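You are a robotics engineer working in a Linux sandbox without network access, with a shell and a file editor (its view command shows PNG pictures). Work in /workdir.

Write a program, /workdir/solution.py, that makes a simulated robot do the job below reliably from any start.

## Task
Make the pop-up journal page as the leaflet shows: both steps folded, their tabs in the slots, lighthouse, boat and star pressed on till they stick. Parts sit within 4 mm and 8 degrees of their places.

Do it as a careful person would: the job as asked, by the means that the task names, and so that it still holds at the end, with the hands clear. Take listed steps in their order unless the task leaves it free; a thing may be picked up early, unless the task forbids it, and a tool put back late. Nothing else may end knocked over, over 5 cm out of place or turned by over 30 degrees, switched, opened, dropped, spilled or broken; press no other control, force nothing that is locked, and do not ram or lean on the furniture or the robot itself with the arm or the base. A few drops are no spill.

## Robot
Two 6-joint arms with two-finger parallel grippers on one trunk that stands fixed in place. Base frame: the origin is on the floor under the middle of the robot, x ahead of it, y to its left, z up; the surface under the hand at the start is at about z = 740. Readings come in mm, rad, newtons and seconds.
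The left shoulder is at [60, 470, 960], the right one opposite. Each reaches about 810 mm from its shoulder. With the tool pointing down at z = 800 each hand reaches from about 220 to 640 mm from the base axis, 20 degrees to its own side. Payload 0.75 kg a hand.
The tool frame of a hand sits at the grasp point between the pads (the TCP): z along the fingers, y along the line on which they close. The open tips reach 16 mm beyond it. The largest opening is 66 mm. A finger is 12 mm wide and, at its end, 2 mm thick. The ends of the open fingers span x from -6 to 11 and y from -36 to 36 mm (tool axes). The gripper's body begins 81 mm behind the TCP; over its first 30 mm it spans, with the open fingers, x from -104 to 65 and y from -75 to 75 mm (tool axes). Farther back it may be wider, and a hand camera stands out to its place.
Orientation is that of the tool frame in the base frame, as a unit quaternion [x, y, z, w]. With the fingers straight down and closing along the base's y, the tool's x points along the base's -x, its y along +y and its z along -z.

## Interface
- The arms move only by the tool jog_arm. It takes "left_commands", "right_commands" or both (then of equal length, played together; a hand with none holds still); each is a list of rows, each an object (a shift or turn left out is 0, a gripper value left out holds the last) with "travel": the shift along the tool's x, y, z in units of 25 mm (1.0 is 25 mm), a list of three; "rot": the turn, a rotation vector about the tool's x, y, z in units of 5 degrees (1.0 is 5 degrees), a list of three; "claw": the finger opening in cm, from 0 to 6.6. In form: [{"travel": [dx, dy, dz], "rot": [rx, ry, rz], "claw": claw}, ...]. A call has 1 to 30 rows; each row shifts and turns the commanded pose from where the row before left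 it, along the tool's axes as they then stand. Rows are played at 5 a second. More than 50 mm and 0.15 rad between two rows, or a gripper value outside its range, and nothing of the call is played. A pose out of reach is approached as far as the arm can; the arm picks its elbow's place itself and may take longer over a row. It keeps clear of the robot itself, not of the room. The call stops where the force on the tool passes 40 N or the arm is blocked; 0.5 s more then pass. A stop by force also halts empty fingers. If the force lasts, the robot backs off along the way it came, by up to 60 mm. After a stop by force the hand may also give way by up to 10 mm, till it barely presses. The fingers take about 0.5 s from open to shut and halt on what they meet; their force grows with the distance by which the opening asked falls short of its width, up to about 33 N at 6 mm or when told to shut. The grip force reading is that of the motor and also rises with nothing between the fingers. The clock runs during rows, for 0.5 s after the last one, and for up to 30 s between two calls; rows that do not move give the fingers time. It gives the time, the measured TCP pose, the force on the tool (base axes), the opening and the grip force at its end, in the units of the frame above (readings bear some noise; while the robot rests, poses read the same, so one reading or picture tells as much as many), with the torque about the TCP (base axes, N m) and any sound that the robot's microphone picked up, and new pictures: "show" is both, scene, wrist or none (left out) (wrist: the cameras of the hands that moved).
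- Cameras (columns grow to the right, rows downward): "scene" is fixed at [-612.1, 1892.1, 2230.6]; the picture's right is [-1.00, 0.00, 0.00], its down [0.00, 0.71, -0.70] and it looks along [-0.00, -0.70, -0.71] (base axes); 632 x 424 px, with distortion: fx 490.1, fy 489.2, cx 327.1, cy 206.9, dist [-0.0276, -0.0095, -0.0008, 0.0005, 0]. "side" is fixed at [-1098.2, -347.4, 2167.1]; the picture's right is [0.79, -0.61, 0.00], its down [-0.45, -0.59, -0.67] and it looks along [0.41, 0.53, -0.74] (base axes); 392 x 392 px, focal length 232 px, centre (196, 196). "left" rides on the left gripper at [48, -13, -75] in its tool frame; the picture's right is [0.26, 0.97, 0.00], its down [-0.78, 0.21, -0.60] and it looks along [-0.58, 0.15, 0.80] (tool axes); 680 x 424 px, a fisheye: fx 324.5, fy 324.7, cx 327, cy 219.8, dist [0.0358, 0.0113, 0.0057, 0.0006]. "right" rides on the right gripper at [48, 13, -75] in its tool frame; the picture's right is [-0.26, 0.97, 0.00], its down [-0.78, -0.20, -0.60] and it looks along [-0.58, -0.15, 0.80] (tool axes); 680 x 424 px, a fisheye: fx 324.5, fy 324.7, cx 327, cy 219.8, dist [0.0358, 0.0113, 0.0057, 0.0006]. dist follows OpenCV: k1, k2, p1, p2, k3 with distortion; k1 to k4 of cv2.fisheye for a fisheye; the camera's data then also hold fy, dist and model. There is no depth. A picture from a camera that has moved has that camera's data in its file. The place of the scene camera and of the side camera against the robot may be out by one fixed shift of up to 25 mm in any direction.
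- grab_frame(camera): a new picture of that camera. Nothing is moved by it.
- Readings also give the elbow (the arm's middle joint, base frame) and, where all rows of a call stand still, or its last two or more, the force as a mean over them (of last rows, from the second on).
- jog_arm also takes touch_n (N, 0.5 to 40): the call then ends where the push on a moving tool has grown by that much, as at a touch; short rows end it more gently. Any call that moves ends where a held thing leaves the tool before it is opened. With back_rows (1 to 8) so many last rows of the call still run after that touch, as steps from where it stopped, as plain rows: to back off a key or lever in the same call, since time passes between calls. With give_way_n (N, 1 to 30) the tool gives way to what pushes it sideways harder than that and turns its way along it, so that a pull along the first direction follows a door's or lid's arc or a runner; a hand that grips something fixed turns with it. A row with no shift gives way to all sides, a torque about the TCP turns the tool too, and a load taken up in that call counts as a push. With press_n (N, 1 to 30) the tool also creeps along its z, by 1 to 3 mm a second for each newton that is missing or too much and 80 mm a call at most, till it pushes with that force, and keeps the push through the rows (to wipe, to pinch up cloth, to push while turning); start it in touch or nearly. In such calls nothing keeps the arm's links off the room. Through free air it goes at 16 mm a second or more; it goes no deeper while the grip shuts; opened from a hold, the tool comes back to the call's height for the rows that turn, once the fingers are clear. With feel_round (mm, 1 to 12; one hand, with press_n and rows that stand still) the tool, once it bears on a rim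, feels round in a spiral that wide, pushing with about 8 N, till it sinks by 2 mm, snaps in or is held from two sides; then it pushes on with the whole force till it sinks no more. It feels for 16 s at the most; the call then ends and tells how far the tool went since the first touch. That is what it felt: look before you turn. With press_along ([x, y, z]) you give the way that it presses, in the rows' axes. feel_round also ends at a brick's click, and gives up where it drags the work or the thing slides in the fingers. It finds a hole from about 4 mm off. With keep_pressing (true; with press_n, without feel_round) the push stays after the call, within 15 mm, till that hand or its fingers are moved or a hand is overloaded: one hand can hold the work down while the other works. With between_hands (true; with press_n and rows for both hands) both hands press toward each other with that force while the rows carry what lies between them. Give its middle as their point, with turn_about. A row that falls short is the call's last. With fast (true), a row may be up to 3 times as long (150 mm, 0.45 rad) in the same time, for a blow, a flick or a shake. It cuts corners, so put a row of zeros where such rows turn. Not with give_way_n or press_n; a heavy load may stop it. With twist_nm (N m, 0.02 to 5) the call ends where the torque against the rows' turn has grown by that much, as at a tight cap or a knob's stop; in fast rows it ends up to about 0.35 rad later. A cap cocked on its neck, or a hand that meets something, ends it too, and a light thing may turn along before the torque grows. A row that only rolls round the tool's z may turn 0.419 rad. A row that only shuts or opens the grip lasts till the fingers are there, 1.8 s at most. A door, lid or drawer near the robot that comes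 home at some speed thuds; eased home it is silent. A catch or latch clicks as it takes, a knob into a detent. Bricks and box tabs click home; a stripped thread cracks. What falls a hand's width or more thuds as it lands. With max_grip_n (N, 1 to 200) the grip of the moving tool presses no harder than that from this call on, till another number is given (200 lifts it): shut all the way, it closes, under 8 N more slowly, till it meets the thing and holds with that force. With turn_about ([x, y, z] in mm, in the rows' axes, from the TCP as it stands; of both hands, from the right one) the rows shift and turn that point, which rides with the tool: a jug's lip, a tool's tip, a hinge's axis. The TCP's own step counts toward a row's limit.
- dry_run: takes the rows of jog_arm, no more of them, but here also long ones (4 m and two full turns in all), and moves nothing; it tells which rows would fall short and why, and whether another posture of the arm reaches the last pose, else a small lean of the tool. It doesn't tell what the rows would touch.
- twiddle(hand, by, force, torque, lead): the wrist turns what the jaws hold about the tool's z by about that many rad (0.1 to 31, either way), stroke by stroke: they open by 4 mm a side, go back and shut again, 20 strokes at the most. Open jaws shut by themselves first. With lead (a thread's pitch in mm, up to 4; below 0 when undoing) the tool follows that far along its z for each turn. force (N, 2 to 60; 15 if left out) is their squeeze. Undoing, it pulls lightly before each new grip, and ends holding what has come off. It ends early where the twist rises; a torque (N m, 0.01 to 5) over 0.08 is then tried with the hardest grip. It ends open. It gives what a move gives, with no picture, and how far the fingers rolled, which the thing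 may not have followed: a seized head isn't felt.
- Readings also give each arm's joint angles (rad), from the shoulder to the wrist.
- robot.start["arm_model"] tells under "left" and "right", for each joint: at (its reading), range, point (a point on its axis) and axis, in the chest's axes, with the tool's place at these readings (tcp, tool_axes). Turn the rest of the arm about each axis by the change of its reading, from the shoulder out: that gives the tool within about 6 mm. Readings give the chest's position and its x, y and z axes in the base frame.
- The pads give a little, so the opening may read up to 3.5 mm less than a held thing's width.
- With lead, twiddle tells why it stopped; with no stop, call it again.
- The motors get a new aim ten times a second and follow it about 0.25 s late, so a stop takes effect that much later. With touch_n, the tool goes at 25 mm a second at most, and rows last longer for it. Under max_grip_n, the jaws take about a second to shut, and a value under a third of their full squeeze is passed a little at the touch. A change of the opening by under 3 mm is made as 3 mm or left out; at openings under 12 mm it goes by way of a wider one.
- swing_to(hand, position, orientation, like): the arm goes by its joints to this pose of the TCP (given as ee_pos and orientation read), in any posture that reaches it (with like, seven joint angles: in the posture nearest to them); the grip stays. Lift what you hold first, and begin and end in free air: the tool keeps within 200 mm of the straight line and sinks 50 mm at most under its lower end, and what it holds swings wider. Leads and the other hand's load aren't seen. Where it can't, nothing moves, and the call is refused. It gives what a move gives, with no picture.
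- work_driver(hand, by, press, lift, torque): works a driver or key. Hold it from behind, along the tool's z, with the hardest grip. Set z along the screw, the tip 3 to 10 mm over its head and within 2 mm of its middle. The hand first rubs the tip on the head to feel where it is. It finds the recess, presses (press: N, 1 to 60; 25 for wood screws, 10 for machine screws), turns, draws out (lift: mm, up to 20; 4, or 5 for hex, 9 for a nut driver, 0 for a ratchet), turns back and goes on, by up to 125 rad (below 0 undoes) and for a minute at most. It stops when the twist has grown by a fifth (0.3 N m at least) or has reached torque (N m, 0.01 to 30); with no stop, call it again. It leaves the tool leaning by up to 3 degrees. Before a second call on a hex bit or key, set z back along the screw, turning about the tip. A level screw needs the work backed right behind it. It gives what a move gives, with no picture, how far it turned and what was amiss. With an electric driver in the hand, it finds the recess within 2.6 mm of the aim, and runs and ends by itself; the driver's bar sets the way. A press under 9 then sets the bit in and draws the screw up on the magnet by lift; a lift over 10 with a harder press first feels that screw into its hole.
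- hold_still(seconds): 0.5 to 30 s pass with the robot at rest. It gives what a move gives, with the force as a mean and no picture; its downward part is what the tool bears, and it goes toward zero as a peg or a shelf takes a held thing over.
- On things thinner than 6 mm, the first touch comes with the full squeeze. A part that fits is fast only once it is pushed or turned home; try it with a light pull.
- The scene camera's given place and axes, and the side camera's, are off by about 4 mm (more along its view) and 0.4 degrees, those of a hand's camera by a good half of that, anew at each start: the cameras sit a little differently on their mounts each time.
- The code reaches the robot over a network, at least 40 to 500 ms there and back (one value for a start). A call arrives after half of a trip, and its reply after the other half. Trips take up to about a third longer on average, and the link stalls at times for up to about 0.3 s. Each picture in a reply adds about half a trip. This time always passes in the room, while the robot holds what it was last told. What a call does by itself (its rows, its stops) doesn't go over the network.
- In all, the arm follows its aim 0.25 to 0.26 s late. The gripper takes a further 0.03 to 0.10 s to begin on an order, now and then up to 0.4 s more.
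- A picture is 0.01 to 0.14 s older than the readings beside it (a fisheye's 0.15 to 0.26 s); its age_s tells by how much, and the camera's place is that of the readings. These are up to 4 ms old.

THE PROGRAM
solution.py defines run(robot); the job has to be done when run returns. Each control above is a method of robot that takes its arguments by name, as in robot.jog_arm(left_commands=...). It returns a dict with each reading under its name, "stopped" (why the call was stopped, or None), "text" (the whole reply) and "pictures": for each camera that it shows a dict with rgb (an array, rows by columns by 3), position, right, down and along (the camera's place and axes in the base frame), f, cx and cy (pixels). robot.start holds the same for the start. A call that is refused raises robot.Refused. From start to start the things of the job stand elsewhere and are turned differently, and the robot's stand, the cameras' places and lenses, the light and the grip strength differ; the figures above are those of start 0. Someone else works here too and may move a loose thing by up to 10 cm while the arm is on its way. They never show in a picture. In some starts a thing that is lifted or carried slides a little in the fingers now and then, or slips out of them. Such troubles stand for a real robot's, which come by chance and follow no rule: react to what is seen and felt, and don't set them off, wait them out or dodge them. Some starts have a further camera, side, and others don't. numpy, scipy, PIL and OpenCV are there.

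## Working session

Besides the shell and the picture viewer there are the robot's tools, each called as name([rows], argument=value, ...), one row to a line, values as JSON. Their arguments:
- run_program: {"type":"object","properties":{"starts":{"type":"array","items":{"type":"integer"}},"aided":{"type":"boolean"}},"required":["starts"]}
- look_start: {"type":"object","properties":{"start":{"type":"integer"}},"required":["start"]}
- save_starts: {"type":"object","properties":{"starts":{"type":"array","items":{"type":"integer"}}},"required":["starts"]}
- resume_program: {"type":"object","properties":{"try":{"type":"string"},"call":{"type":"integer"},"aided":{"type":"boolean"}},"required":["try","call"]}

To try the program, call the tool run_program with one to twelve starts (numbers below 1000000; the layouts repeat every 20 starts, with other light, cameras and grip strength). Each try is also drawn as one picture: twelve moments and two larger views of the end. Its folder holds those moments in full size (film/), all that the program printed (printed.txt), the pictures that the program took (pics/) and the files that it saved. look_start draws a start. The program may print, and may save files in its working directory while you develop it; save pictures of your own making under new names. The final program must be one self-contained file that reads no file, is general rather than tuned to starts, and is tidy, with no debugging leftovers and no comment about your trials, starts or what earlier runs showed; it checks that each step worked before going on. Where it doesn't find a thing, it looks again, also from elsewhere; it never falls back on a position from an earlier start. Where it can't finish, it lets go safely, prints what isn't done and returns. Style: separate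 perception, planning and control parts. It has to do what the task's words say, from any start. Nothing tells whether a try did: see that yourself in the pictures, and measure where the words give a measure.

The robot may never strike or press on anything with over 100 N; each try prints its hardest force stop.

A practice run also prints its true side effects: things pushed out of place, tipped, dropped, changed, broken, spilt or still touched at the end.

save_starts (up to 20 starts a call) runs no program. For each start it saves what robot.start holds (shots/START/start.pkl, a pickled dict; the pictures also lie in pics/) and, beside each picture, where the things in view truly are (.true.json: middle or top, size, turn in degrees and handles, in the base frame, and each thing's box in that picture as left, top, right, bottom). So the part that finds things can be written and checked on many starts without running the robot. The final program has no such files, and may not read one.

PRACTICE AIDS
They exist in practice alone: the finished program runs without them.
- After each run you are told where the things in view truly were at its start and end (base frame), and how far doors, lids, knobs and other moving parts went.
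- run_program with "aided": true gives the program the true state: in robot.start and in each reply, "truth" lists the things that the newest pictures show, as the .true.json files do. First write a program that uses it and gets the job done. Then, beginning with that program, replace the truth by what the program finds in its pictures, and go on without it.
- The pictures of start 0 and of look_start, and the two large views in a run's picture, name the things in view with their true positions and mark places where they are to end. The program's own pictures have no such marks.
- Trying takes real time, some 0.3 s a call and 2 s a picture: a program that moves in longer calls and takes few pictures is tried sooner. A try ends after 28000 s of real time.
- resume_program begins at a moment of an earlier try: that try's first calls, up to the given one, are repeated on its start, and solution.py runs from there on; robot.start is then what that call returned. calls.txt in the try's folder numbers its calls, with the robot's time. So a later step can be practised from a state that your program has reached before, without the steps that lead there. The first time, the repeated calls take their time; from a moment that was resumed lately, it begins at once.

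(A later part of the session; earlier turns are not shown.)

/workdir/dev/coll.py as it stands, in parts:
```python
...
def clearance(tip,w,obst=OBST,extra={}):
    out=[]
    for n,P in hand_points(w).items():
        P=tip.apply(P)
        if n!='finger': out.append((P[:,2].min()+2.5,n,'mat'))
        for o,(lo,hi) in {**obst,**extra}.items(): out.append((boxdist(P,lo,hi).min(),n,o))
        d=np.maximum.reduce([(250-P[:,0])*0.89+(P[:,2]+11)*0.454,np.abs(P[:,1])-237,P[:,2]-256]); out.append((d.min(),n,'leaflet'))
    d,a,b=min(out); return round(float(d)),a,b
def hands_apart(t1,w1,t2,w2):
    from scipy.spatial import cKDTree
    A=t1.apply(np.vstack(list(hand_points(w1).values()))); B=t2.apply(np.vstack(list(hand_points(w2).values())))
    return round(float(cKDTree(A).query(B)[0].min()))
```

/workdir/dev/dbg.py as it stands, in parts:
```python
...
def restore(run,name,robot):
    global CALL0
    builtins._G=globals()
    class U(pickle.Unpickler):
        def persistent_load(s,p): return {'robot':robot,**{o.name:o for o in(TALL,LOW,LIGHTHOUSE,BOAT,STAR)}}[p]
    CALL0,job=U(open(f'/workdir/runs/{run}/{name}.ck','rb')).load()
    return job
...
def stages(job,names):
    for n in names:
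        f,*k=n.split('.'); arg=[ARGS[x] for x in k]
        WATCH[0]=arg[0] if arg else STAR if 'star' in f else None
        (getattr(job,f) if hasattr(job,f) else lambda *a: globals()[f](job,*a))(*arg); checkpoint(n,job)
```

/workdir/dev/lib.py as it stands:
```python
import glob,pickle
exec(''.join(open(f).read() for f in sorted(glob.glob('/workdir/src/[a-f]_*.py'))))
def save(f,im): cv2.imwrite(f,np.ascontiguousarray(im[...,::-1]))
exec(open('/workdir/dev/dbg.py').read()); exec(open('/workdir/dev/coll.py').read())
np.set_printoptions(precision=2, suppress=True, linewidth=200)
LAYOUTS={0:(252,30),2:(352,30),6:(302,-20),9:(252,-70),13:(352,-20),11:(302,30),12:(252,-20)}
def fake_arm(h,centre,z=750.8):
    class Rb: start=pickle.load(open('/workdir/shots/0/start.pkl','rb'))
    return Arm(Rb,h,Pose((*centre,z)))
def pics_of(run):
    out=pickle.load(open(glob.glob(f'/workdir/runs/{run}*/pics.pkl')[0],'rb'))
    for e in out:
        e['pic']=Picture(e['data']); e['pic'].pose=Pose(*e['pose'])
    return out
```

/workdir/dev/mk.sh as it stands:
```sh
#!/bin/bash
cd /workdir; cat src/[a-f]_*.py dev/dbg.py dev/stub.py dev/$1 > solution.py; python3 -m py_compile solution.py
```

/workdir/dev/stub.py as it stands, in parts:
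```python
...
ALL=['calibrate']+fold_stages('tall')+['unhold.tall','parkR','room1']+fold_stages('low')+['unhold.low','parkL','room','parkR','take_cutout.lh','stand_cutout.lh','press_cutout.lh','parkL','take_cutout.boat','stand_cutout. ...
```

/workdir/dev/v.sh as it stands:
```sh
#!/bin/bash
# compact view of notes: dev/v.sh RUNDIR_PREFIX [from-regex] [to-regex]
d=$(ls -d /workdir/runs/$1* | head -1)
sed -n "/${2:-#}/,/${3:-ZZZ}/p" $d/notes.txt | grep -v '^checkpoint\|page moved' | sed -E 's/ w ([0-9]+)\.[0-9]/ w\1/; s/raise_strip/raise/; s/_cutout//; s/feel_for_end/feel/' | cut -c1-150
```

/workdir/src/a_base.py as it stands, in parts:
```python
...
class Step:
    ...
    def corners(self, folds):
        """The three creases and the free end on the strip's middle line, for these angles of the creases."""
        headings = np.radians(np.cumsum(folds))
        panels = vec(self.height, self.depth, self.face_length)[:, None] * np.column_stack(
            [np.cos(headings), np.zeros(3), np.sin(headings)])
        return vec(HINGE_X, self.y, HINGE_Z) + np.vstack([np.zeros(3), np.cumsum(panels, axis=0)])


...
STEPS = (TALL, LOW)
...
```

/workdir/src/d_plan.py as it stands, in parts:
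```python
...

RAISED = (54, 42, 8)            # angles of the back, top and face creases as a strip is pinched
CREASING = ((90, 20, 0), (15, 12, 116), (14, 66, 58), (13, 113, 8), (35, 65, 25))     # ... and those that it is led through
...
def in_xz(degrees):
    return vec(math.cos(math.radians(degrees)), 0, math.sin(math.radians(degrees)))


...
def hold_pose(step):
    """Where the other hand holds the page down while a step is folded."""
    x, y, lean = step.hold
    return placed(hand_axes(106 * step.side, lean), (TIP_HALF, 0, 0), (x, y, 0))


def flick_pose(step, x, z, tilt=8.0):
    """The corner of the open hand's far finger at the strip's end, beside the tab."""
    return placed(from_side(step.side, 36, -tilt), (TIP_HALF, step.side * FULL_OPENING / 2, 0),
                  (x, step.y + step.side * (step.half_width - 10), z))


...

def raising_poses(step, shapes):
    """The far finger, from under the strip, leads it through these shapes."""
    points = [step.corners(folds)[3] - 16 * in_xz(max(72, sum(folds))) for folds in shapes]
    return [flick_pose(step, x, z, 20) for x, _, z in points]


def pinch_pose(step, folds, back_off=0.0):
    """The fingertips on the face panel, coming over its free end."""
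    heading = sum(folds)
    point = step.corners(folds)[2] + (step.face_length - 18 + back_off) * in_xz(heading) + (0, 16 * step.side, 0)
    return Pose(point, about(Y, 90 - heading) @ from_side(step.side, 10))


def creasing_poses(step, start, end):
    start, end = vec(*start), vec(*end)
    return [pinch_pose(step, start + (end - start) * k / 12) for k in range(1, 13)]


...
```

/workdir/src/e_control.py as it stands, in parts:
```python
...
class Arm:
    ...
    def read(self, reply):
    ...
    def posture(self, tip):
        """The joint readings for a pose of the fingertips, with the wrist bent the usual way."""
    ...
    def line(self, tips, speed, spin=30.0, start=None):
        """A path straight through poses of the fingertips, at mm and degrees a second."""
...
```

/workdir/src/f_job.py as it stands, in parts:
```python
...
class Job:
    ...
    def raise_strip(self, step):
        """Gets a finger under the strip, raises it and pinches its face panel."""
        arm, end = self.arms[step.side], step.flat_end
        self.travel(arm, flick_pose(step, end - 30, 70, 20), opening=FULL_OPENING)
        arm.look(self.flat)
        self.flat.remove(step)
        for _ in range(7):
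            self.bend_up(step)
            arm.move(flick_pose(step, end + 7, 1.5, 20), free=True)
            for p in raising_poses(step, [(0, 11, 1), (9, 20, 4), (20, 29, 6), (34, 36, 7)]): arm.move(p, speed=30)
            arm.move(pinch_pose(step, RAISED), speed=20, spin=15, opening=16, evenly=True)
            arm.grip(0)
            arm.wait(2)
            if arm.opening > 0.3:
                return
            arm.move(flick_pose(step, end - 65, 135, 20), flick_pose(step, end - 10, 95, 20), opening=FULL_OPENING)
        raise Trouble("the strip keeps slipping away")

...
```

```bash
cd /workdir && dev/v.sh 038 raise 'hold:.* l' | cut -c1-130
```

```text
#31 raise:130 l [149 68 167] m [-1.6 -1.5 2.1] w66 pg252,30,0 [0 0 0] tab [213 -0.7]
#32 raise:130 l [148 67 79] m [-3.2 -1.8 -0.6] w66 pg252,30,0 [0 0 0] tab [213 -0.7]
#33 raise:131 l [147 67 79] m [-3.3 -1.8 -0.8] w66 pg252,31,0 [0 0 0] tab [213 -0.7]
#34 bend_up:116 l [186 78 11] m [0.5 3.2 1.4] w66 pg252,31,0 [0 0 0] tab [213 -0.7]
#35 feel:109 l [185 76 4] m [1.3 1.7 1.2] w65 pg252,31,0 [0 0 0] tab [213 -0.9]
#36 feel:110 l [178 74 4] m [2 -0.2 1.2] w66 pg252,31,0 [0 0 0] tab [213 -0.9]
#37 bend_up:118 l [178 74 4] m [0.1 -0.1 0.1] w66 pg252,31,0 [0 0 0] tab [213 -0.9]
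#38 bend_up:119 l [178 74 10] m [0 -0.2 -1.3] w66 pg252,31,0 [2 1 0] tab [212.9 4.6]
#39 bend_up:120 l [186 73 9] m [1.5 -1.4 -0.5] w66 pg252,31,0 [0 1 0] tab [213 2.1]
#40 feel:109 l [186 73 4] m [2.3 -1.1 1 ] w65 pg252,31,0 [0 1 0] tab [213 2.1]
#41 feel:110 l [178 74 4] m [1.7 -0.6 1 ] w66 pg252,31,0 [0 1 0] tab [213 2.1]
#42 bend_up:122 l [178 73 6] m [0.4 -1 1.6] w66 pg252,31,0 [1 1 0] tab [212.9 3.3]
#43 bend_up:123 l [174 73 32] m [0.2 -1 -0.3] w66 pg252,31,0 [5 8 6] tab [208.7 30.4]
#44 bend_up:124 l [145 71 79] m [-1.4 -1.1 -1.9] w66 pg252,31,0 [6 40 11] tab [176.5 77.1]
#45 bend_up:125 l [185 75 61] m [0.3 0.5 0 ] w66 pg252,31,0 [0 14 0] tab [210 22.2]
#46 raise:135 l [189 69 11] m [0.9 -0.2 0.2] w66 pg253,31,0 [0 14 0] tab [210 22.2]
#47 raise:136 l [175 71 9] m [0.9 1.6 -1.7] w66 pg253,31,0 [0 14 0] tab [210 22.2]
#48 raise:136 l [163 70 45] m [0.4 0.4 -2.5] w66 pg253,32,0 [8 24 2] tab [197.1 57.2]
#49 raise:136 l [139 70 78] m [0.4 0.8 -2.4] w66 pg253,32,0 [19 33 5] tab [171.5 90.3]
#50 raise:136 l [106 70 104] m [1.5 0.8 -2 ] w66 pg253,32,0 [35 36 5] tab [137.1 116.7]
#51 raise:137 l [90 74 109] m [1 -0.2 -1.1] w15 pg253,32,0 [58 33 6] tab [92.1 133.8]
#52 raise:138 l [90 74 109] m [0.7 -0.2 -1.3] w0 pg253,32,0 [60 32 12] tab [83 133.4]
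#53 raise:139 l [90 74 109] m [0.8 -0.2 -1.3] w0 pg253,32,0 [60 32 12] tab [83 133.4]
#54 crease:148 l [45 74 113] m [-1.3 0.2 -3.6] w0 pg253,32,0 [95 14 1] tab [35.3 136.8]
#55 crease:148 l [129 74 49] m [0.5 0.1 -0.3] w0 pg253,32,0 [9 31 103] tab [108.3 63.9]
#56 crease:148 l [105 74 72] m [1.5 0 1.2] w0 pg253,32,0 [18 63 57] tab [85.4 88.3]
#57 crease:148 l [76 74 63] m [0.1 0.2 -1.2] w0 pg253,32,0 [17 114 4] tab [58 81.2]
#58 crease:148 l [89 74 91] m [1.4 0.3 -1.4] w0 pg253,33,0 [38 63 24] tab [74.2 111.7]
#59 crease:150 l [91 72 94] m [3 -2.5 1.8] w50 pg253,33,0 [37 58 24] tab [82 114.6]
#60 crease:151 l [63 74 122] m [-1.8 -0 -2.9] w50 pg253,33,0 [37 58 24] tab [82 114.6]
#61 push_over:155 l [135 67 125] m [0.4 -0.7 -0.4] w0 pg253,33,0 [37 58 24] tab [82 114.6]
#62 push_over:156 l [135 68 26] m [-0.1 0.3 0.9] w0 pg253,33,0 [37 58 24] tab [82 114.6]
#63 push_over:157 l [45 69 31] m [2.7 0.7 -0.6] w0 pg253,33,0 [135 55 24] tab [-48.3 0.8]
#64 push_over:158 l [99 69 42] m [-1.3 1 -0.2] w0 pg253,33,0 [69 53 24] tab [23.4 108.8]
#65 push_over:159 l [110 69 111] m [0.3 0.8 -1.2] w65 pg253,33,0 [69 53 24] tab [23.5 108.9]
#66 l [111 69 131] m [0.9 1.3 0.5] w65 pg253,33,0 [69 53 24] tab [23.5 108.9]
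#67 l [51 132 130] m [1.3 -1.1 0.1] w65 pg253,33,0 [69 53 24] tab [23.5 108.9]
#68 l [50 134 85] m [0.3 0.6 0.1] w65 pg253,33,0 [69 53 24] tab [23.5 108.9]
#69 l [50 134 85] m [0.2 0.7 -0 ] w65 pg253,33,0 [69 53 24] tab [23.5 108.9]
#70 tuck_in:163 r [7 -51 3] m [2.3 5.5 -0.1] w0 pg253,33,0 [69 53 24] tab [23.5 108.9]
#71 tuck_in:163 r [7 -51 3] m [2.3 5.5 -0.1] w0 pg253,33,0 [69 53 24] tab [23.5 108.9]
#72 tuck_in:165 l [63 70 118] m [-3.6 1.6 0.4] w65 pg253,33,0 [69 53 24] tab [24.3 109.2]
#73 tuck_in:168 l [63 66 67] m [0.4 -2.4 -0.3] w65 pg253,33,0 [68 80 40] tab [4.9 60.4]
#74 tuck_in:168 l [61 67 50] m [-1 -1.3 -1.8] w65 pg253,33,0 [68 93 45] tab [6.1 36.3]
#75 tuck_in:168 l [61 67 40] m [0.5 -1.1 -1.5] w65 pg253,33,0 [70 101 46] tab [8.1 21.9]
#76 tuck_in:168 l [46 66 33] m [-0.2 -2.2 -0.6] w65 pg253,33,0 [82 94 46] tab [-0.2 18.3]
#77 tuck_in:168 l [41 66 26] m [0.5 -1.7 -1.8] w65 pg253,33,0 [87 93 46] tab [-2 13.2]
#78 tuck_in:168 l [38 66 19] m [0.2 -2 -2.8] w65 pg253,33,0 [91 94 46] tab [-2.1 6.6]
#79 tuck_in:168 l [38 66 14] m [-0.2 -1.9 -2 ] w65 pg253,33,0 [94 95 46] tab [-1.6 1 ]
#81 tuck_in:170 r [7 -51 3] m [2.4 5.6 0.1] w0 pg253,33,0 [89 83 95] tab [30.5 3.6]
#82 tuck_in:170 l [51 69 30] m [1.4 0.5 -1.5] w40 pg253,33,0 [90 81 96] tab [30.2 4.2]
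#83 tuck_in:171 l [51 70 19] m [1.5 1.7 -1 ] w40 pg253,33,0 [90 87 91] tab [30.5 -0.2]
#84 tuck_in:173 l [52 70 18] m [1.8 1.8 -1 ] w40 pg253,33,0 [88 90 90] tab [31.6 -0.4]
#85 tuck_in:173 l [52 70 18] m [0.9 1.8 -0.4] w40 pg253,33,0 [88 90 89] tab [31.5 -0.8] click
#86 tuck_in:177 l [53 69 17] m [1.5 1.5 -0.9] w65 pg253,33,0 [88 90 89] tab [31.5 -0.8]
#87 tuck_in:178 l [52 70 108] m [0.8 2.5 -0 ] w65 pg253,33,0 [88 90 89] tab [31.4 -0.7]
#88 l [52 70 129] m [0.7 2.1 -0.7] w65 pg253,33,0 [88 90 89] tab [31.4 -0.7]
#89 l [50 132 132] m [-0.3 -0.6 2.3] w65 pg253,33,0 [88 90 89] tab [31.4 -0.7]
#90 l [49 134 84] m [-1.4 1.4 -0.5] w65 pg253,33,0 [88 90 89] tab [31.4 -0.7]
#91 l [48 135 84] m [-1.5 1.6 -0.7] w65 pg253,33,0 [88 90 89] tab [31.4 -0.7]
#92 unhold:103 r [6 -52 4] m [1.3 4.2 0.7] w0 pg253,33,0 [88 90 89] tab [31.4 -0.7]
#93 unhold:104 r [1 -57 17] m [-3.6 -0.3 -1.3] w0 pg253,33,0 [88 90 89] tab [31.4 -0.7]
#94 r [3 -58 166] m [-2.1 -1.2 1.5] w0 pg253,33,0
#95 r [31 -331 251] m [1 -0.7 1 ] w66 pg253,33,0
#96 draw_page:86 l [49 133 100] m [-1.1 0.3 -0.4] w65 pg253,33,0
#97 draw_page:86 l [49 41 101] m [-1.8 -1.5 1 ] w59 pg253,33,0
#98 draw_page:86 l [49 43 59] m [-1.7 -0.3 -0.9] w59 pg253,33,0
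#99 draw_page:87 l [52 44 59] m [1 1 -1] w59 pg253,33,0
#100 draw_page:87 l [52 45 60] m [1.3 2.2 0.3] w59 pg253,33,0
#101 draw_page:87 l [52 42 60] m [0.7 -0.9 0.5] w59 pg253,33,0
#102 draw_page:88 l [49 42 20] m [-1.9 -1.1 -0.7] w59 pg253,33,0
#103 draw_page:89 l [49 43 20] m [-1.7 -0.5 -1.2] w38 pg251,32,1
#104 draw_page:90 l [49 43 20] m [-1.7 -0.4 -1.2] w38 pg251,32,1
#105 draw_page:92 l [70 44 20] m [3.1 0.7 -0.9] w38 pg272,33,2
#106 draw_page:93 l [69 44 20] m [2.5 0.8 -0.8] w38 pg272,33,2
#107 draw_page:94 l [70 44 20] m [3.2 1.1 -0.8] w60 pg272,33,2
#108 draw_page:96 l [71 44 89] m [3.6 1.4 -1.6] w60 pg272,33,2
#109 hold:71 l [49 43 164] m [3.3 1.2 -0.7] w60 pg272,33,2 [0 0 0] tab [199 -0.9]
#117 raise:130 r [140 -64 165] m [3.3 1 -0.1] w66 pg276,33,0 [0 0 0] tab [199 -0.2]
#118 raise:130 r [136 -65 76] m [-0.4 0.2 -3.8] w66 pg276,33,0 [0 0 0] tab [199 -0.2]
#119 raise:131 r [136 -65 75] m [-0.2 -0.1 -4.3] w66 pg276,33,0 [0 0 0] tab [199 -0.2]
#120 raise:131 r [136 -66 75] m [-0.5 -0.6 -4.8] w66 pg276,33,0 [0 0 0] tab [199 -0.2]
#121 bend_up:116 r [171 -70 9] m [-0.2 0.1 -0.4] w66 pg277,33,0 [0 0 0] tab [199 -0.2]
#122 feel:109 r [171 -71 4] m [0.9 -0.3 0.8] w65 pg277,33,0 [0 0 0] tab [199 -0.2]
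#123 feel:110 r [164 -71 4] m [1.6 -0.8 0.7] w66 pg277,33,0 [0 0 0] tab [199 -0.2]
#124 bend_up:118 r [164 -71 4] m [-0 -1.1 0.1] w66 pg277,33,0 [0 0 0] tab [199 -0.2]
#125 bend_up:119 r [163 -72 8] m [-0 -1.6 -1.8] w66 pg276,33,0 [0 3 0] tab [198.9 4.1]
#126 bend_up:120 r [169 -71 7] m [-1.4 -0.4 -1.3] w66 pg276,33,0 [0 1 0] tab [199 0.9]
#127 feel:109 r [171 -70 4] m [0.9 0.7 0.7] w65 pg277,32,0 [0 1 0] tab [199 0.9]
#128 feel:110 r [163 -71 4] m [1.3 -0.6 0.8] w66 pg277,32,0 [0 1 0] tab [199 0.9]
#129 bend_up:122 r [163 -71 4] m [-0.3 -1.1 -0 ] w66 pg276,32,-1 [0 1 0] tab [199 0.9]
#130 bend_up:123 r [159 -72 28] m [-1 -2 -2] w66 pg276,32,-1 [1 13 6] tab [195 26.3]
#131 bend_up:124 r [129 -67 76] m [-5.6 0.7 -0.7] w66 pg276,32,-1 [3 48 7] tab [162 74.2]
#132 bend_up:125 r [169 -72 60] m [-1.7 -2 -1 ] w66 pg276,32,-1 [3 20 1] tab [191.6 36.9]
#133 raise:135 r [173 -66 11] m [-0.6 -0.7 0.3] w66 pg276,32,-1 [3 18 1] tab [192.6 34.6]
#134 raise:136 r [158 -66 10] m [-2.3 -1.3 -0.4] w66 pg276,32,-1 [3 16 1] tab [194 30.6]
#135 raise:136 r [148 -65 43] m [-0.8 -0.2 -0.7] w66 pg276,32,-1 [3 32 1] tab [182.5 53.2]
#136 raise:136 r [126 -66 73] m [-0.4 -1.2 -1.8] w66 pg277,32,-1 [7 48 4] tab [157.5 79.6]
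#137 raise:136 r [95 -66 97] m [0.6 -0.8 -1.5] w66 pg277,32,-1 [8 69 4] tab [124.3 93.9]
#138 raise:137 r [82 -67 99] m [-1 0.6 -0.3] w16 pg277,32,-1 [8 34 1] tab [174.9 65.7]
#139 raise:138 r [81 -67 99] m [-1.7 0.6 -0.3] w0 pg277,32,-1 [8 34 1] tab [174.9 65.7]
#140 raise:139 r [81 -67 99] m [-1.6 0.9 -0.2] w0 pg277,32,-1 [8 34 1] tab [174.9 65.7]
#141 raise:142 r [155 -66 104] m [-2 -1 0.1] w66 pg277,32,-1 [8 34 1] tab [174.9 65.7]
#142 bend_up:116 r [170 -70 10] m [-1.5 0.2 0.2] w66 pg277,32,-1 [1 16 1] tab [194.9 26.7]
#143 feel:109 r [169 -70 4] m [-1.1 0.1 0.6] w66 pg277,32,-1 [0 7 1] tab [198.2 10.9]
#144 feel:110 r [160 -69 4] m [-2 1.6 0.9] w66 pg277,32,-1 [0 11 1] tab [197.2 16.8]
#145 bend_up:118 r [160 -69 4] m [-0.4 1.5 0.3] w66 pg277,32,-1 [0 12 0] tab [197.1 17.4]
#146 bend_up:119 r [158 -70 10] m [-1.7 0.8 -0.2] w66 pg277,32,-1 [0 16 0] tab [195.7 23.2]
#147 bend_up:120 r [165 -69 8] m [-1.5 1.3 -0 ] w66 pg277,32,-1 [0 18 0] tab [194.8 26.2]
#148 feel:109 r [169 -69 4] m [-1.5 1.6 0.9] w65 pg277,32,-1 [0 7 0] tab [198.3 10.1]
#149 feel:110 r [160 -69 4] m [-2.2 1.7 1.1] w66 pg277,32,-1 [0 11 0] tab [197.3 16.5]
#150 bend_up:122 r [159 -69 5] m [-0.8 1.4 1.2] w66 pg277,32,-1 [0 12 0] tab [197 18.1]
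#151 bend_up:123 r [148 -66 28] m [-8.7 4.6 -2.5] w66 pg277,32,-1 [0 32 0] tab [185.8 46.3]
#152 bend_up:124 r [124 -64 75] m [-7.5 3.9 -1.3] w66 pg277,32,-1 [0 57 2] tab [156 76.4]
#153 bend_up:125 r [171 -70 61] m [0.3 0.8 0 ] w66 pg277,32,-1 [0 28 1] tab [187.5 43.4]
#154 raise:135 r [173 -64 11] m [-0.5 0.9 -0.2] w66 pg277,32,-1 [0 23 1] tab [191.1 36.3]
#155 raise:136 r [160 -66 10] m [0.5 -0.8 -0.9] w66 pg277,32,-1 [0 23 1] tab [191.5 35.2]
#156 raise:136 r [150 -65 42] m [1.1 0.2 -1.7] w66 pg277,32,-1 [0 34 1] tab [183.1 50.5]
#157 raise:136 r [125 -66 73] m [-1 -0.7 -1.6] w66 pg277,32,-1 [0 57 2] tab [156.2 76.4]
#158 raise:136 r [95 -66 97] m [0.9 -1.3 -1.3] w66 pg277,32,-1 [4 74 4] tab [124.4 91.1]
#159 raise:137 r [81 -68 100] m [-1.3 0.1 1.1] w16 pg277,32,-1 [4 35 1] tab [178.6 59 ]
#160 raise:138 r [81 -68 100] m [-1.2 -0.1 1.2] w0 pg278,32,-1 [4 35 1] tab [178.6 59 ]
#161 raise:139 r [82 -68 100] m [-1 0.1 1.3] w0 pg278,32,-1 [4 35 1] tab [178.6 59 ]
#162 raise:142 r [156 -67 104] m [-0.4 -2.2 -0.7] w66 pg278,32,-1 [4 35 1] tab [178.6 59 ]
#163 bend_up:116 r [172 -72 8] m [1.4 -1.5 -1.7] w66 pg278,32,-1 [0 13 1] tab [196.4 20.6]
#164 feel:109 r [172 -72 4] m [2.1 -1.4 0.6] w65 pg278,32,-1 [0 6 1] tab [198.5 8.9]
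#165 feel:110 r [160 -70 4] m [-1.9 -0 0.7] w66 pg278,32,-1 [0 11 0] tab [197.4 16 ]
#166 bend_up:118 r [160 -71 4] m [-0.4 -0.4 0.1] w66 pg278,32,-1 [0 11 0] tab [197.4 16.1]
#167 bend_up:119 r [155 -68 9] m [-5.1 2.1 -0.9] w66 pg278,32,-1 [0 20 0] tab [193.5 30.1]
#168 bend_up:120 r [165 -70 8] m [-2.4 0.6 -0.2] w66 pg278,32,-1 [0 18 0] tab [194.7 26.7]
#169 feel:109 r [168 -69 4] m [-2.2 1.1 1 ] w65 pg278,32,-1 [0 8 0] tab [198.2 11.2]
#170 feel:110 r [161 -68 4] m [-1.3 1.9 0.8] w66 pg278,32,-1 [0 10 0] tab [197.6 14.7]
#171 bend_up:122 r [160 -68 4] m [-1 1.9 -0 ] w66 pg278,32,-1 [0 10 0] tab [197.6 15.1]
#172 bend_up:123 r [151 -68 29] m [-6.7 2.1 -0.9] w66 pg277,32,-2 [0 29 0] tab [188.1 42.2]
#173 bend_up:124 r [125 -66 76] m [-7.7 2 -0.8] w66 pg277,32,-2 [0 57 2] tab [157 75.7]
#174 bend_up:125 r [170 -72 61] m [-0.6 -1.5 0.3] w66 pg278,32,-2 [0 29 1] tab [187.3 43.6]
#175 raise:135 r [174 -64 11] m [-0.1 1.1 -0.2] w66 pg278,32,-2 [0 24 1] tab [191.2 36 ]
#176 raise:136 r [160 -63 9] m [-0.3 1.8 -1.5] w66 pg278,32,-2 [0 23 1] tab [191.5 35.1]
#177 raise:136 r [147 -65 44] m [-1.5 0 -0 ] w66 pg278,32,-2 [0 36 1] tab [180.8 53.6]
#178 raise:136 r [125 -66 74] m [-1.2 -0.4 -1 ] w66 pg278,32,-2 [0 58 2] tab [155.6 76.6]
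#179 raise:136 r [92 -64 97] m [-2.2 0.7 -0.8] w66 pg278,32,-2 [4 32 1] tab [181.9 54.6]
#180 raise:137 r [80 -67 101] m [-2.3 0.9 2 ] w16 pg278,32,-2 [4 32 1] tab [182 54.4]
#181 raise:138 r [81 -68 101] m [-1.8 0.4 2.4] w0 pg278,32,-2 [4 32 1] tab [182 54.4]
#182 raise:139 r [81 -68 102] m [-1.7 0.5 2.5] w0 pg278,32,-2 [4 32 1] tab [182 54.4]
#183 raise:142 r [156 -65 106] m [-1 0.2 1.3] w66 pg278,32,-2 [4 32 1] tab [182 54.4]
#184 bend_up:116 r [172 -70 12] m [0.8 0.7 2.2] w66 pg278,32,-2 [2 15 1] tab [194.8 27.9]
#185 feel:109 r [170 -71 4] m [0 -0.9 0.7] w65 pg278,32,-2 [0 7 1] tab [198.3 10.5]
#186 feel:110 r [158 -70 4] m [-3.6 0.2 1 ] w66 pg278,32,-2 [0 13 1] tab [196.5 20 ]
#187 bend_up:118 r [157 -70 6] m [-1 0.2 2.5] w66 pg278,32,-2 [0 15 0] tab [195.8 23 ]
#188 bend_up:119 r [156 -71 10] m [-2.8 -0.7 0.1] w66 pg278,32,-2 [0 18 0] tab [194.4 27.5]
#189 bend_up:120 r [161 -69 5] m [-4 0.9 -3 ] w66 pg278,32,-2 [0 15 0] tab [196.1 21.8]
#190 feel:109 r [166 -68 4] m [-3.5 2.6 0.5] w65 pg278,32,-2 [0 7 0] tab [198.3 10 ]
#191 feel:110 r [159 -69 4] m [-2.7 1.5 0.9] w66 pg278,32,-2 [0 11 0] tab [197.3 16.6]
#192 bend_up:122 r [159 -69 4] m [-0.8 0.9 0.6] w66 pg278,32,-2 [0 12 0] tab [197.1 17.4]
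#193 bend_up:123 r [147 -68 27] m [-8.4 2.8 -2.8] w66 pg277,32,-2 [0 30 0] tab [186.6 45 ]
#194 bend_up:124 r [124 -66 73] m [-6.8 1.8 -3.2] w66 pg277,32,-2 [0 56 2] tab [157.2 75.6]
#195 bend_up:125 r [171 -72 60] m [-0.5 -1.3 -1 ] w66 pg278,32,-2 [0 29 1] tab [187.2 43.8]
#196 raise:135 r [173 -64 10] m [-0.2 0.9 -1.2] w66 pg278,32,-2 [0 22 1] tab [192.2 33.6]
#197 raise:136 r [159 -65 10] m [-1 0.5 -0.2] w66 pg278,32,-2 [0 20 1] tab [193 31.6]
#198 raise:136 r [148 -65 43] m [-0.6 -0.3 -1.1] w66 pg278,32,-2 [0 35 1] tab [182.1 51.8]
#199 raise:136 r [125 -66 73] m [-1 -0.4 -2 ] w66 pg278,32,-2 [0 56 2] tab [157.1 75.6]
#200 raise:136 r [93 -64 97] m [-1 0.7 -1.3] w66 pg278,32,-2 [3 30 1] tab [183.5 51.9]
#201 raise:137 r [81 -67 99] m [-1.9 0.9 -0.2] w16 pg278,32,-2 [3 30 1] tab [183.5 51.9]
#202 raise:138 r [80 -66 99] m [-2.4 1.8 -0.1] w0 pg278,32,-2 [3 30 1] tab [183.5 51.9]
#203 raise:139 r [80 -66 99] m [-2.3 1.9 0.1] w0 pg278,32,-2 [3 30 1] tab [183.5 51.9]
#204 raise:142 r [156 -65 104] m [-0.3 0.5 -0.1] w66 pg278,32,-2 [3 30 1] tab [183.5 51.9]
#205 bend_up:116 r [170 -70 8] m [-0.6 0.7 -1.5] w66 pg278,32,-2 [1 12 1] tab [196.5 20.7]
#206 feel:109 r [171 -70 4] m [0.5 0.2 0.8] w65 pg278,32,-2 [0 6 1] tab [198.4 9.9]
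#207 feel:110 r [158 -70 4] m [-3.5 0 0.9] w66 pg278,32,-2 [0 12 1] tab [197.1 17.7]
#208 bend_up:118 r [158 -70 6] m [-0.9 -0.1 1.6] w66 pg278,32,-2 [0 13 0] tab [196.5 20 ]
#209 bend_up:119 r [156 -71 11] m [-2.3 -0.4 0.8] w66 pg278,32,-2 [0 17 0] tab [195.1 25.3]
#210 bend_up:120 r [164 -72 8] m [-1.7 -1.5 -0.1] w66 pg278,32,-2 [0 18 0] tab [194.4 27.7]
#211 feel:109 r [167 -71 4] m [-2.6 -0.8 0.5] w65 pg278,32,-2 [0 7 0] tab [198.3 10.5]
#212 feel:110 r [157 -70 4] m [-4.9 -0.1 1.2] w66 pg278,32,-2 [0 14 0] tab [196.5 20.1]
#213 bend_up:122 r [156 -70 7] m [-1.1 0.1 3 ] w66 pg278,32,-2 [0 16 0] tab [195.7 23.3]
#214 bend_up:123 r [144 -67 28] m [-10 3.2 -2.3] w66 pg277,32,-2 [0 34 0] tab [183.6 49.7]
#215 bend_up:124 r [122 -66 74] m [-6.8 1.8 -2.3] w66 pg278,32,-2 [0 58 2] tab [155.2 77 ]
#216 bend_up:125 r [170 -72 61] m [-1.2 -1.2 0.3] w66 pg278,32,-2 [0 28 1] tab [187.5 43.6]
#217 raise:135 r [172 -65 11] m [-1.2 0.4 -0.1] w66 pg278,32,-2 [0 23 1] tab [191 36.5]
#218 raise:136 r [159 -65 11] m [-1.3 0.1 -0.1] w66 pg278,32,-2 [0 22 1] tab [191.9 34.4]
#219 raise:136 r [147 -66 43] m [-2 -1.2 -1.4] w66 pg278,32,-2 [0 35 1] tab [181.7 52.7]
#220 raise:136 r [125 -66 74] m [-0.7 -1 -0.8] w66 pg278,32,-2 [0 56 2] tab [157.2 75.9]
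#221 raise:136 r [95 -65 98] m [0.3 0.3 -0.2] w66 pg278,32,-2 [2 29 1] tab [184.9 49.3]
#222 raise:137 r [81 -68 99] m [-1.4 -0.2 0 ] w16 pg278,32,-2 [2 29 1] tab [184.9 49.3]
#223 raise:138 r [82 -68 99] m [-0.8 0.2 -0.1] w0 pg278,32,-2 [2 29 1] tab [184.9 49.3]
#224 raise:139 r [82 -68 99] m [-0.7 0.5 -0 ] w0 pg278,32,-2 [2 29 1] tab [184.9 49.3]
#225 raise:142 r [157 -65 104] m [0.2 0.1 -0.6] w65 pg278,32,-2 [2 29 1] tab [184.9 49.3]
#226 bend_up:116 r [173 -70 11] m [1.5 0.7 1.4] w65 pg278,32,-2 [2 13 1] tab [195.5 25.4]
#227 feel:109 r [171 -71 4] m [0.8 -0.2 0.7] w65 pg278,32,-2 [0 6 1] tab [198.4 9.8]
#228 feel:110 r [159 -70 4] m [-2.6 0 0.8] w65 pg278,32,-2 [0 11 1] tab [197.4 16.2]
#229 bend_up:118 r [158 -71 4] m [-1.4 -0.7 0.3] w66 pg278,32,-2 [0 12 0] tab [197.2 17 ]
#230 bend_up:119 r [156 -72 10] m [-2.9 -1.2 0.2] w66 pg278,32,-3 [0 16 0] tab [195.7 23.4]
#231 bend_up:120 r [163 -70 7] m [-3.2 -0.1 -1.3] w65 pg278,32,-3 [0 16 0] tab [195.7 23.4]
#232 feel:109 r [167 -69 4] m [-2.5 1.1 0.7] w65 pg278,32,-3 [0 7 0] tab [198.3 9.9]
#233 feel:110 r [161 -70 4] m [-1 0.3 0.9] w66 pg277,32,-3 [0 9 -1] tab [198 12.6]
#234 bend_up:122 r [161 -70 5] m [-0.3 0.1 1.1] w66 pg277,32,-3 [0 10 -1] tab [197.8 13.7]
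#235 bend_up:123 r [153 -71 29] m [-4.5 -0.5 -0.8] w66 pg277,32,-3 [0 26 -1] tab [190.3 37.8]
#236 bend_up:124 r [125 -66 74] m [-7.9 1.7 -2.8] w65 pg277,32,-3 [0 55 2] tab [159.6 74 ]
#237 bend_up:125 r [168 -72 60] m [-2.6 -1.7 -0.6] w65 pg277,32,-3 [0 28 1] tab [188 42.4]
#238 raise:135 r [171 -66 11] m [-2.6 -0.5 0.3] w65 pg277,32,-3 [0 24 1] tab [190.7 37 ]
#239 raise:136 r [159 -64 9] m [-1.1 0.7 -1.5] w65 pg277,32,-3 [0 23 1] tab [191.5 35.3]
#240 raise:136 r [149 -66 43] m [-0.2 -1.1 -1.1] w65 pg277,32,-3 [0 32 1] tab [184.4 48.4]
#241 raise:136 r [127 -67 73] m [0.4 -1.6 -1.7] w65 pg277,32,-3 [0 54 2] tab [160.1 73.8]
#242 raise:136 r [94 -65 96] m [-0.8 0.2 -2 ] w65 pg277,32,-3 [3 29 1] tab [184.6 50 ]
#243 raise:137 r [81 -67 100] m [-1.1 0.6 0.6] w15 pg277,32,-3 [3 29 1] tab [184.6 50 ]
#244 raise:138 r [83 -68 100] m [-0 0.1 0.6] w0 pg277,32,-3 [3 29 1] tab [184.6 50 ]
#245 raise:139 r [83 -68 100] m [0 0.2 0.7] w0 pg277,32,-3 [3 29 1] tab [184.6 50 ]
#246 raise:142 r [157 -67 105] m [0.7 -2.2 1 ] w66 pg277,32,-3 [3 29 1] tab [184.6 50 ]
#247 bend_up:116 r [172 -70 9] m [1.3 0.6 -0.5] w66 pg277,32,-3 [2 11 1] tab [196.6 20.9]
#248 feel:109 r [171 -71 4] m [1.3 -0.9 0.8] w66 pg277,32,-3 [0 6 1] tab [198.4 9.3]
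#249 feel:110 r [160 -70 4] m [-2.3 0.3 0.9] w66 pg277,32,-3 [0 10 1] tab [197.6 15.2]
#250 bend_up:118 r [159 -70 4] m [-0.2 0.1 0.2] w66 pg277,32,-3 [0 10 1] tab [197.5 15.4]
#251 bend_up:119 r [158 -70 10] m [-1.4 -0.1 0.2] w66 pg277,32,-3 [0 15 -1] tab [196.1 21.7]
#252 bend_up:120 r [164 -69 7] m [-2.2 1.2 -1.6] w66 pg277,32,-3 [0 13 -1] tab [196.7 19.2]
#253 feel:109 r [168 -69 4] m [-2 1.3 1 ] w65 pg277,32,-3 [0 7 -1] tab [198.4 9.7]
#254 feel:110 r [161 -70 4] m [-1.3 0.5 0.9] w66 pg277,32,-3 [0 9 -1] tab [198 12.3]
#255 bend_up:122 r [161 -70 5] m [-0.1 0.4 0.6] w66 pg277,32,-3 [0 9 -1] tab [197.9 13 ]
#256 bend_up:123 r [150 -68 29] m [-6.9 2 -0.8] w66 pg276,32,-3 [0 28 -1] tab [188.7 41.1]
#257 bend_up:124 r [124 -65 75] m [-8 2.9 -1.9] w66 pg276,32,-4 [0 54 2] tab [159.7 73.9]
#258 bend_up:125 r [168 -72 60] m [-2.6 -1.9 -0.7] w66 pg277,32,-4 [0 28 1] tab [188.2 42.1]
#259 raise:135 r [172 -64 11] m [-1.7 0.7 -0.3] w66 pg277,32,-4 [0 23 1] tab [191.7 34.8]
#260 raise:136 r [159 -66 9] m [-0.7 -0.5 -1.4] w66 pg277,32,-4 [0 20 1] tab [193 31.4]
#261 raise:136 r [149 -66 43] m [-0.2 -0.9 -0.8] w66 pg277,32,-4 [0 32 1] tab [185.1 47.3]
#262 raise:136 r [125 -67 73] m [-1.2 -2 -2.1] w66 pg277,32,-4 [0 55 2] tab [159.1 74.4]
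#263 raise:136 r [93 -66 98] m [-1.2 -0.8 -0.2] w66 pg277,32,-4 [3 29 1] tab [185.4 48.6]
#264 raise:137 r [82 -68 100] m [-0.9 -0 0.9] w16 pg277,32,-4 [3 29 1] tab [185.4 48.6]
#265 raise:138 r [81 -67 100] m [-1.4 1 0.9] w0 pg277,32,-4 [3 29 1] tab [185.4 48.6]
#266 raise:139 r [81 -67 100] m [-1.4 1.1 1 ] w0 pg277,32,-4 [3 29 1] tab [185.4 48.6]
#267 raise:142 r [156 -67 105] m [-0.3 -1.4 0.6] w66 pg277,32,-4 [3 29 1] tab [185.4 48.6]
Traceback (most recent call last):
 File "solution.py", line 1264, in run
 try: body(robot)
 ~~~~^^^^^^^
 File "solution.py", line 1318, in body
 stages(job,ALL)
 ~~~~~~^^^^^^^^^
 File "solution.py", line 1294, in stages
 (getattr(job,f) if hasattr(job,f) else lambda *a: globals()[f](job,*a))(*arg); checkpoint(n,job)
 ~~~~~~~~~~~~~~~~~~~~~~~~~~~~~~~~~~~~~~~~~~~~~~~~~~~~~~~~~~~~~~~~~~~~~~~^^^^^^
 File "solution.py", line 1071, in raise
 raise Trouble("the strip keeps slipping away")
<run_path>.Trouble: the strip keeps slipping away
```

```bash
cd /workdir && grep checkpoint runs/038_start0/notes.txt | tr '\n' ';' && cat dev/coll.py && python3 - <<'E'
p='src/d_plan.py'; s=open(p).read()
s=s.replace("RAISED = (54, 42, 8) ","RAISED = (3, 92, 6)  ")
s=s.replace("""def raising_poses(step, shapes):
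    \"\"\"The far finger, from under the strip, leads it through these shapes.\"\"\"
    points = [step.corners(folds)[3] - 16 * in_xz(max(72, sum(folds))) for folds in shapes]
""","""def raising_poses(step):
    \"\"\"The far finger, from under the strip's end, stands its top and face panels up.\"\"\"
    points = [step.corners((0, top, 2))[3] - 18 * in_xz(max(72, top)) for top in (12, 30, 45, 60, 75)]
""")
open(p,'w').write(s)
p='src/f_job.py'; s=open(p).read()
s=s.replace("raising_poses(step, [(0, 11, 1), (9, 20, 4), (20, 29, 6), (34, 36, 7)])","raising_poses(step)")
open(p,'w').write(s)
E
cat > dev/g4.py <<'E'
def body(robot):
    job=restore('038_start0','hold.low',robot)
    stages(job,ALL[ALL.index('hold.low')+1:])
E
dev/mk.sh g4.py
```

```text
checkpoint calibrate 23;checkpoint hold.tall 30;checkpoint raise_strip.tall 53;checkpoint crease.tall 60;checkpoint push_over.tall 65;checkpoint view.tall 69;checkpoint tuck_in.tall 87;checkpoint view.tall 91;checkpoint unhold.tall 93;checkpoint parkR 95;checkpoint room1 108;checkpoint hold.low 116; (getattr(job,f) if hasattr(job,f) else lambda *a: globals()[f](job,*a))(*arg); checkpoint(n,job);def _box(x0,x1,y0,y1,h0,h1,n=10):
    g=np.stack(np.meshgrid(*[np.linspace(a,b,int((b-a)/n)+2) for a,b in((x0,x1),(y0,y1),(-h1,-h0))],indexing='ij'),-1)
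    m=np.ones(g.shape[:3],bool); m[1:-1,1:-1,1:-1]=False; return g[m]
def hand_points(w):
    P={}; H=[0,55,68,90]
    F=[]
    for h in np.arange(0,91,4.):
        x0,x1,y0,y1=[np.interp(h,H,v) for v in([-5,-26,-33,-28],[6,17,21,13],[0,5,6,8],[2.5,26,27,28])]
        for sg in(1,-1):
            F+=[(x,sg*(w/2+y),-h) for x in np.linspace(x0,x1,4) for y in(y0,y1)]
    P['finger']=np.array(F); P['rail']=_box(-42,25,-75,75,92,120); P['cam']=_box(25,61,-25,25,85,110); P['bracket']=_box(-115,-40,-27,27,110,160)
    P['wrist']=np.array([(42*math.cos(a),42*math.sin(a),-h) for a in np.arange(0,6.28,.4) for h in range(120,250,12)])
    return P
OBST={'lighthouse':((46,199,-3),(56,241,92)),'lhold':((36,190,-3),(64,250,12)),'star':((119,191,-3),(177,249,30)),'boat':((44,-254,-3),(52,-186,66)),'bhold':((34,-255,-3),(62,-185,12))}
def boxdist(P,lo,hi):
    d=np.maximum(np.array(lo)-P,P-np.array(hi)); return np.linalg.norm(np.maximum(d,0),axis=1)+np.minimum(d.max(1),0)
def clearance(tip,w,obst=OBST,extra={}):
    out=[]
    for n,P in hand_points(w).items():
        P=tip.apply(P)
        if n!='finger': out.append((P[:,2].min()+2.5,n,'mat'))
        for o,(lo,hi) in {**obst,**extra}.items(): out.append((boxdist(P,lo,hi).min(),n,o))
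        d=np.maximum.reduce([(250-P[:,0])*0.89+(P[:,2]+11)*0.454,np.abs(P[:,1])-237,P[:,2]-256]); out.append((d.min(),n,'leaflet'))
    d,a,b=min(out); return round(float(d)),a,b
def hands_apart(t1,w1,t2,w2):
    from scipy.spatial import cKDTree
    A=t1.apply(np.vstack(list(hand_points(w1).values()))); B=t2.apply(np.vstack(list(hand_points(w2).values())))
    return round(float(cKDTree(A).query(B)[0].min()))
```

```bash
cd /workdir && cat > /tmp/t.py <<'E'
exec(open('/workdir/dev/lib.py').read())
for st in STEPS:
    poses=[flick_pose(st,st.flat_end+7,1.5,20)]+raising_poses(st)+[pinch_pose(st,RAISED)]
    f=RAISED
    for t in CREASING: poses+=creasing_poses(st,f,t); f=t
    print(st.name,[p.p.round() for p in poses[:7]])
    print(' apart',min(hands_apart(p,66 if i<6 else 0,hold_pose(st),0) for i,p in enumerate(poses)), min(clearance(p,66 if i<6 else 0) for i,p in enumerate(poses)))
    for k,c in LAYOUTS.items():
        a=fake_arm('left' if st.side>0 else 'right',c); a.goal=a.posture(poses[0])
        try: path=a.line(poses,60,40); print(k,'ok',round(min(q[4] for q in path),2),round(min(q[2] for q in path),2),end='; ')
        except Trouble as e: print(k,e,end='; ')
    print()
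E
python3 /tmp/t.py
```

```text
tall step [array([188.,  69.,  11.]), array([173.,  69.,  11.]), array([162.,  69.,  37.]), array([148.,  69.,  55.]), array([130.,  69.,  68.]), array([109.,  69.,  76.]), array([113.,  74.,  71.])]
 apart 12 (22, 'cam', 'star')
0 ok 0.56 1.64; 2 ok 0.47 1.13; 6 ok 0.6 1.25; 9 ok 0.59 1.3; 13 ok 0.55 0.93; 11 ok 0.52 1.41; 12 ok 0.58 1.49; 
low step [array([174., -65.,  11.]), array([159., -65.,  11.]), array([149., -65.,  36.]), array([134., -65.,  54.]), array([116., -65.,  68.]), array([ 96., -65.,  76.]), array([100., -68.,  71.])]
 apart 15 (38, 'rail', 'mat')
0 ok 0.56 1.5; 2 ok 0.57 0.97; 6 ok 0.53 1.44; 9 ok 0.5 1.79; 13 ok 0.49 1.17; 11 ok 0.61 1.27; 12 ok 0.56 1.66; 
```

resume_program(try="038_start0", call=116, aided=true)

```text
start 0: the program ran to its end; ended at 351 s after 66 calls; force stops 0; side effects: popup page is still touched; picture: runs/039_start0/film.png
truly, at the start (base frame, mm): gummed lighthouse cutout middle [302.0, 250.0, 796.0], turned -90.0 degrees; gummed boat cutout middle [300.0, -190.0, 783.0], turned -90.0 degrees; gummed paper star middle [400.0, 250.0, 779.0], turned -90.0 degrees; pop-up page low step back middle [341.0, -22.0, 750.0], turned to 0.1 degrees (shut 90.0, open 0.0); pop-up page middle [252.0, 30.0, 750.0], turned -90.0 degrees; pop-up page low step top middle [386.0, -22.0, 750.0], turned to 0.0 degrees (shut 90.0, open 0.0); pop-up project board middle [330.0, 30.0, 759.0], turned -90.0 degrees; pop-up page tall step back middle [348.0, 88.0, 750.0], turned to 0.1 degrees (shut 90.0, open 0.0); pop-up page low step face middle [431.0, -22.0, 750.0], turned to 0.0 degrees (shut 90.0, open 0.0); pop-up page tall step top middle [393.0, 88.0, 750.0], turned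 to 0.0 degrees (shut 90.0, open 0.0); pop-up page tall step face middle [438.0, 88.0, 750.0], turned to 0.0 degrees (shut 90.0, open 0.0); cotton cloth middle [498.0, 569.0, 759.0], its own corners [[570.0, 681.0, 755.0], [473.0, 645.0, 741.0], [364.0, 637.0, 741.0], [544.0, 463.0, 741.0]], 31% lying open; pop-up leaflet middle [613.0, 28.0, 873.0], turned -90.0 degrees
truly, at the end (base frame, mm): gummed lighthouse cutout middle [305.0, 251.0, 796.0], turned -90.0 degrees; gummed boat cutout middle [301.0, -189.0, 783.0], turned -90.0 degrees; gummed paper star middle [401.0, 251.0, 779.0], turned -90.0 degrees; pop-up page tall step face middle [315.0, 89.0, 776.0], turned to 85.2 degrees (shut 90.0, open 0.0); pop-up page tall step top middle [336.0, 89.0, 802.0], turned to 95.4 degrees (shut 90.0, open 0.0); pop-up page middle [279.0, 32.0, 750.0], turned -91.0 degrees; pop-up page tall step back middle [352.0, 89.0, 776.0], turned to 84.4 degrees (shut 90.0, open 0.0); pop-up project board middle [331.0, 31.0, 759.0], turned -90.0 degrees; pop-up page low step top middle [298.0, -21.0, 776.0], turned to 60.4 degrees (shut 90.0, open 0.0); pop-up page low step back middle [336.0, -21.0, 765.0], turned to 128.4 degrees (shut 90.0, open 0.0); pop-up page low step face middle [254.0, -20.0, 771.0], turned to -6.1 degrees (shut 90.0, open 0.0); pop-up leaflet middle [613.0, 28.0, 873.0], turned -90.0 degrees
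truly, parts that move: pop-up page low step back turns from 90 (shut) to 0 (open) degrees: 0.1 at the start, 0 to 129.7 on the way, 128.4 at the end; pop-up page low step top turns from 90 (shut) to 0 (open) degrees: 0 at the start, 0 to 114.7 on the way, 60.4 at the end; pop-up page tall step back turns from 90 (shut) to 0 (open) degrees: 0.1 at the start, 0 to 134.6 on the way, 84.4 at the end; pop-up page low step face turns from 90 (shut) to 0 (open) degrees: 0 at the start, -32.1 to 109.5 on the way, -6.1 at the end; pop-up page tall step top turns from 90 (shut) to 0 (open) degrees: 0 at the start, 0 to 113.5 on the way, 95.4 at the end; pop-up page tall step face turns from 90 (shut) to 0 (open) degrees: 0 at the start, 0 to 102.6 on the way, 85.2 at the end
Trouble('not latched')
```

```bash
cd /workdir && cat > dev/w.sh <<'E'
#!/bin/bash
# very compact notes: dev/w.sh RUN from to
/workdir/dev/v.sh "$@" | sed -E 's/ m \[[^]]*\]//; s/ pg[0-9,-]+//; s/^#//; s/:[0-9]+ / /' | grep -v '^ *File\|~~\|^ try\|^ stages\|^ (getattr\|Traceback'
E
chmod +x dev/w.sh; dev/w.sh 039 raise | awk 'NR>12'
```

```text
129 bend_up r [159 -71 27] w66 [1 13 6] tab [195 26.1]
130 bend_up r [129 -67 74] w66 [2 48 7] tab [162.2 73.3]
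131 bend_up r [169 -70 59] w66 [2 20 1] tab [192.2 35.1]
132 raise r [173 -64 9] w66 [2 17 1] tab [193.8 30.9]
133 raise r [158 -66 9] w66 [2 15 1] tab [194.7 28.2]
134 raise r [148 -67 34] w66 [2 30 1] tab [184.5 49.8]
135 raise r [136 -67 52] w66 [2 43 3] tab [170.7 66.4]
136 raise r [118 -66 66] w66 [4 55 5] tab [152.2 80.8]
137 raise r [96 -66 75] w66 [5 70 4] tab [128.1 91.1]
138 raise r [101 -68 70] w16 [5 85 4] tab [105.4 93.4]
139 raise r [101 -68 70] w0 [5 89 6] tab [96.5 92.6]
140 raise r [101 -67 70] w0 [5 89 6] tab [96.5 92.6]
141 crease r [45 -67 98] w0 [84 33 -7] tab [37.3 120 ]
142 crease r [137 -68 44] w0 [10 23 110] tab [120 57.8]
143 crease r [102 -67 70] w0 [13 69 56] tab [85.6 85.4]
144 crease r [63 -67 61] w0 [14 115 6] tab [47.2 76.8]
145 crease r [81 -67 84] w0 [32 70 22] tab [68.8 102.3]
146 crease r [81 -67 86] w50 [32 59 25] tab [83.9 106.6]
147 crease r [57 -67 119] w50 [32 59 25] tab [83.9 106.6]
148 push_over r [118 -64 117] w0 [32 59 25] tab [83.9 106.6]
149 push_over r [120 -62 18] w0 [32 65 25] tab [73.5 103.7]
150 push_over r [52 -60 26] w0 [128 60 25] tab [-37.6 1.3]
151 push_over r [97 -60 29] w0 [129 58 25] tab [-38.3 0.8]
152 push_over r [108 -59 100] w66 [129 58 25] tab [-38.3 0.8]
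153 r [110 -61 130] w66 [129 58 25] tab [-38.3 0.8]
154 r [50 -126 131] w66 [129 58 25] tab [-38.3 0.8]
155 r [50 -128 85] w66 [129 58 25] tab [-38.3 0.8]
156 r [50 -129 84] w66 [129 58 25] tab [-38.3 0.8]
157 tuck_in l [-3 77 3] w0 [129 58 25] tab [-38.3 0.8]
158 tuck_in l [-3 77 3] w0 [129 58 25] tab [-38.3 0.8]
159 tuck_in r [28 -62 14] w66 [130 69 -3] tab [-41 0.9]
160 tuck_in r [16 -62 51] w66 [130 60 19] tab [-39.8 0.9]
161 tuck_in r [15 -61 37] w66 [130 60 19] tab [-39.8 0.9]
162 tuck_in r [15 -61 29] w66 [130 60 19] tab [-39.8 0.9]
163 tuck_in r [41 -61 23] w66 [130 61 16] tab [-40 0.8]
164 tuck_in r [39 -62 19] w66 [130 67 3] tab [-41 1]
165 tuck_in r [37 -61 17] w66 [130 69 -2] tab [-41 0.9]
166 tuck_in r [36 -61 11] w66 [130 75 -16] tab [-40.1 1 ]
167 tuck_in r [39 -63 21] w56 [128 67 4] tab [-40.4 2.2]
168 tuck_in r [40 -62 11] w56 [129 82 -30] tab [-37.6 0.9]
169 tuck_in r [40 -62 10] w56 [129 83 -32] tab [-37.1 1 ]
170 tuck_in r [41 -61 10] w56 [129 83 -32] tab [-37.1 1 ]
171 tuck_in r [41 -61 10] w56 [129 83 -32] tab [-37.1 1 ]
172 tuck_in r [41 -61 9] w56 [129 83 -32] tab [-37.1 1 ]
173 tuck_in r [41 -60 9] w56 [129 83 -32] tab [-37.1 1.2]
174 tuck_in r [41 -60 9] w56 [129 83 -32] tab [-37 1.1]
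175 tuck_in r [41 -60 9] w56 [129 83 -32] tab [-37 1.1]
176 tuck_in r [41 -60 9] w56 [129 83 -32] tab [-36.9 1 ]
177 tuck_in r [43 -59 7] w66 [129 83 -32] tab [-37.2 1.1]
178 tuck_in r [45 -63 91] w66 [128 60 -6] tab [-44 18.9]
179 r [44 -63 129] w66 [128 60 -6] tab [-43.9 19.1]
180 r [51 -128 130] w66 [128 60 -6] tab [-43.9 19.1]
181 r [51 -128 84] w66 [128 60 -6] tab [-43.9 19.1]
182 r [51 -128 84] w66 [128 60 -6] tab [-43.9 19.1]
e "solution.py", line 1264, in run
 if job.nview%2==0 and folds_of(a.reply,step)[2]<75: raise Trouble('not latched')
 ^^^^^^^^^^^^^^^^^^^^^^^^^^^^
<run_path>.Trouble: not latched
```

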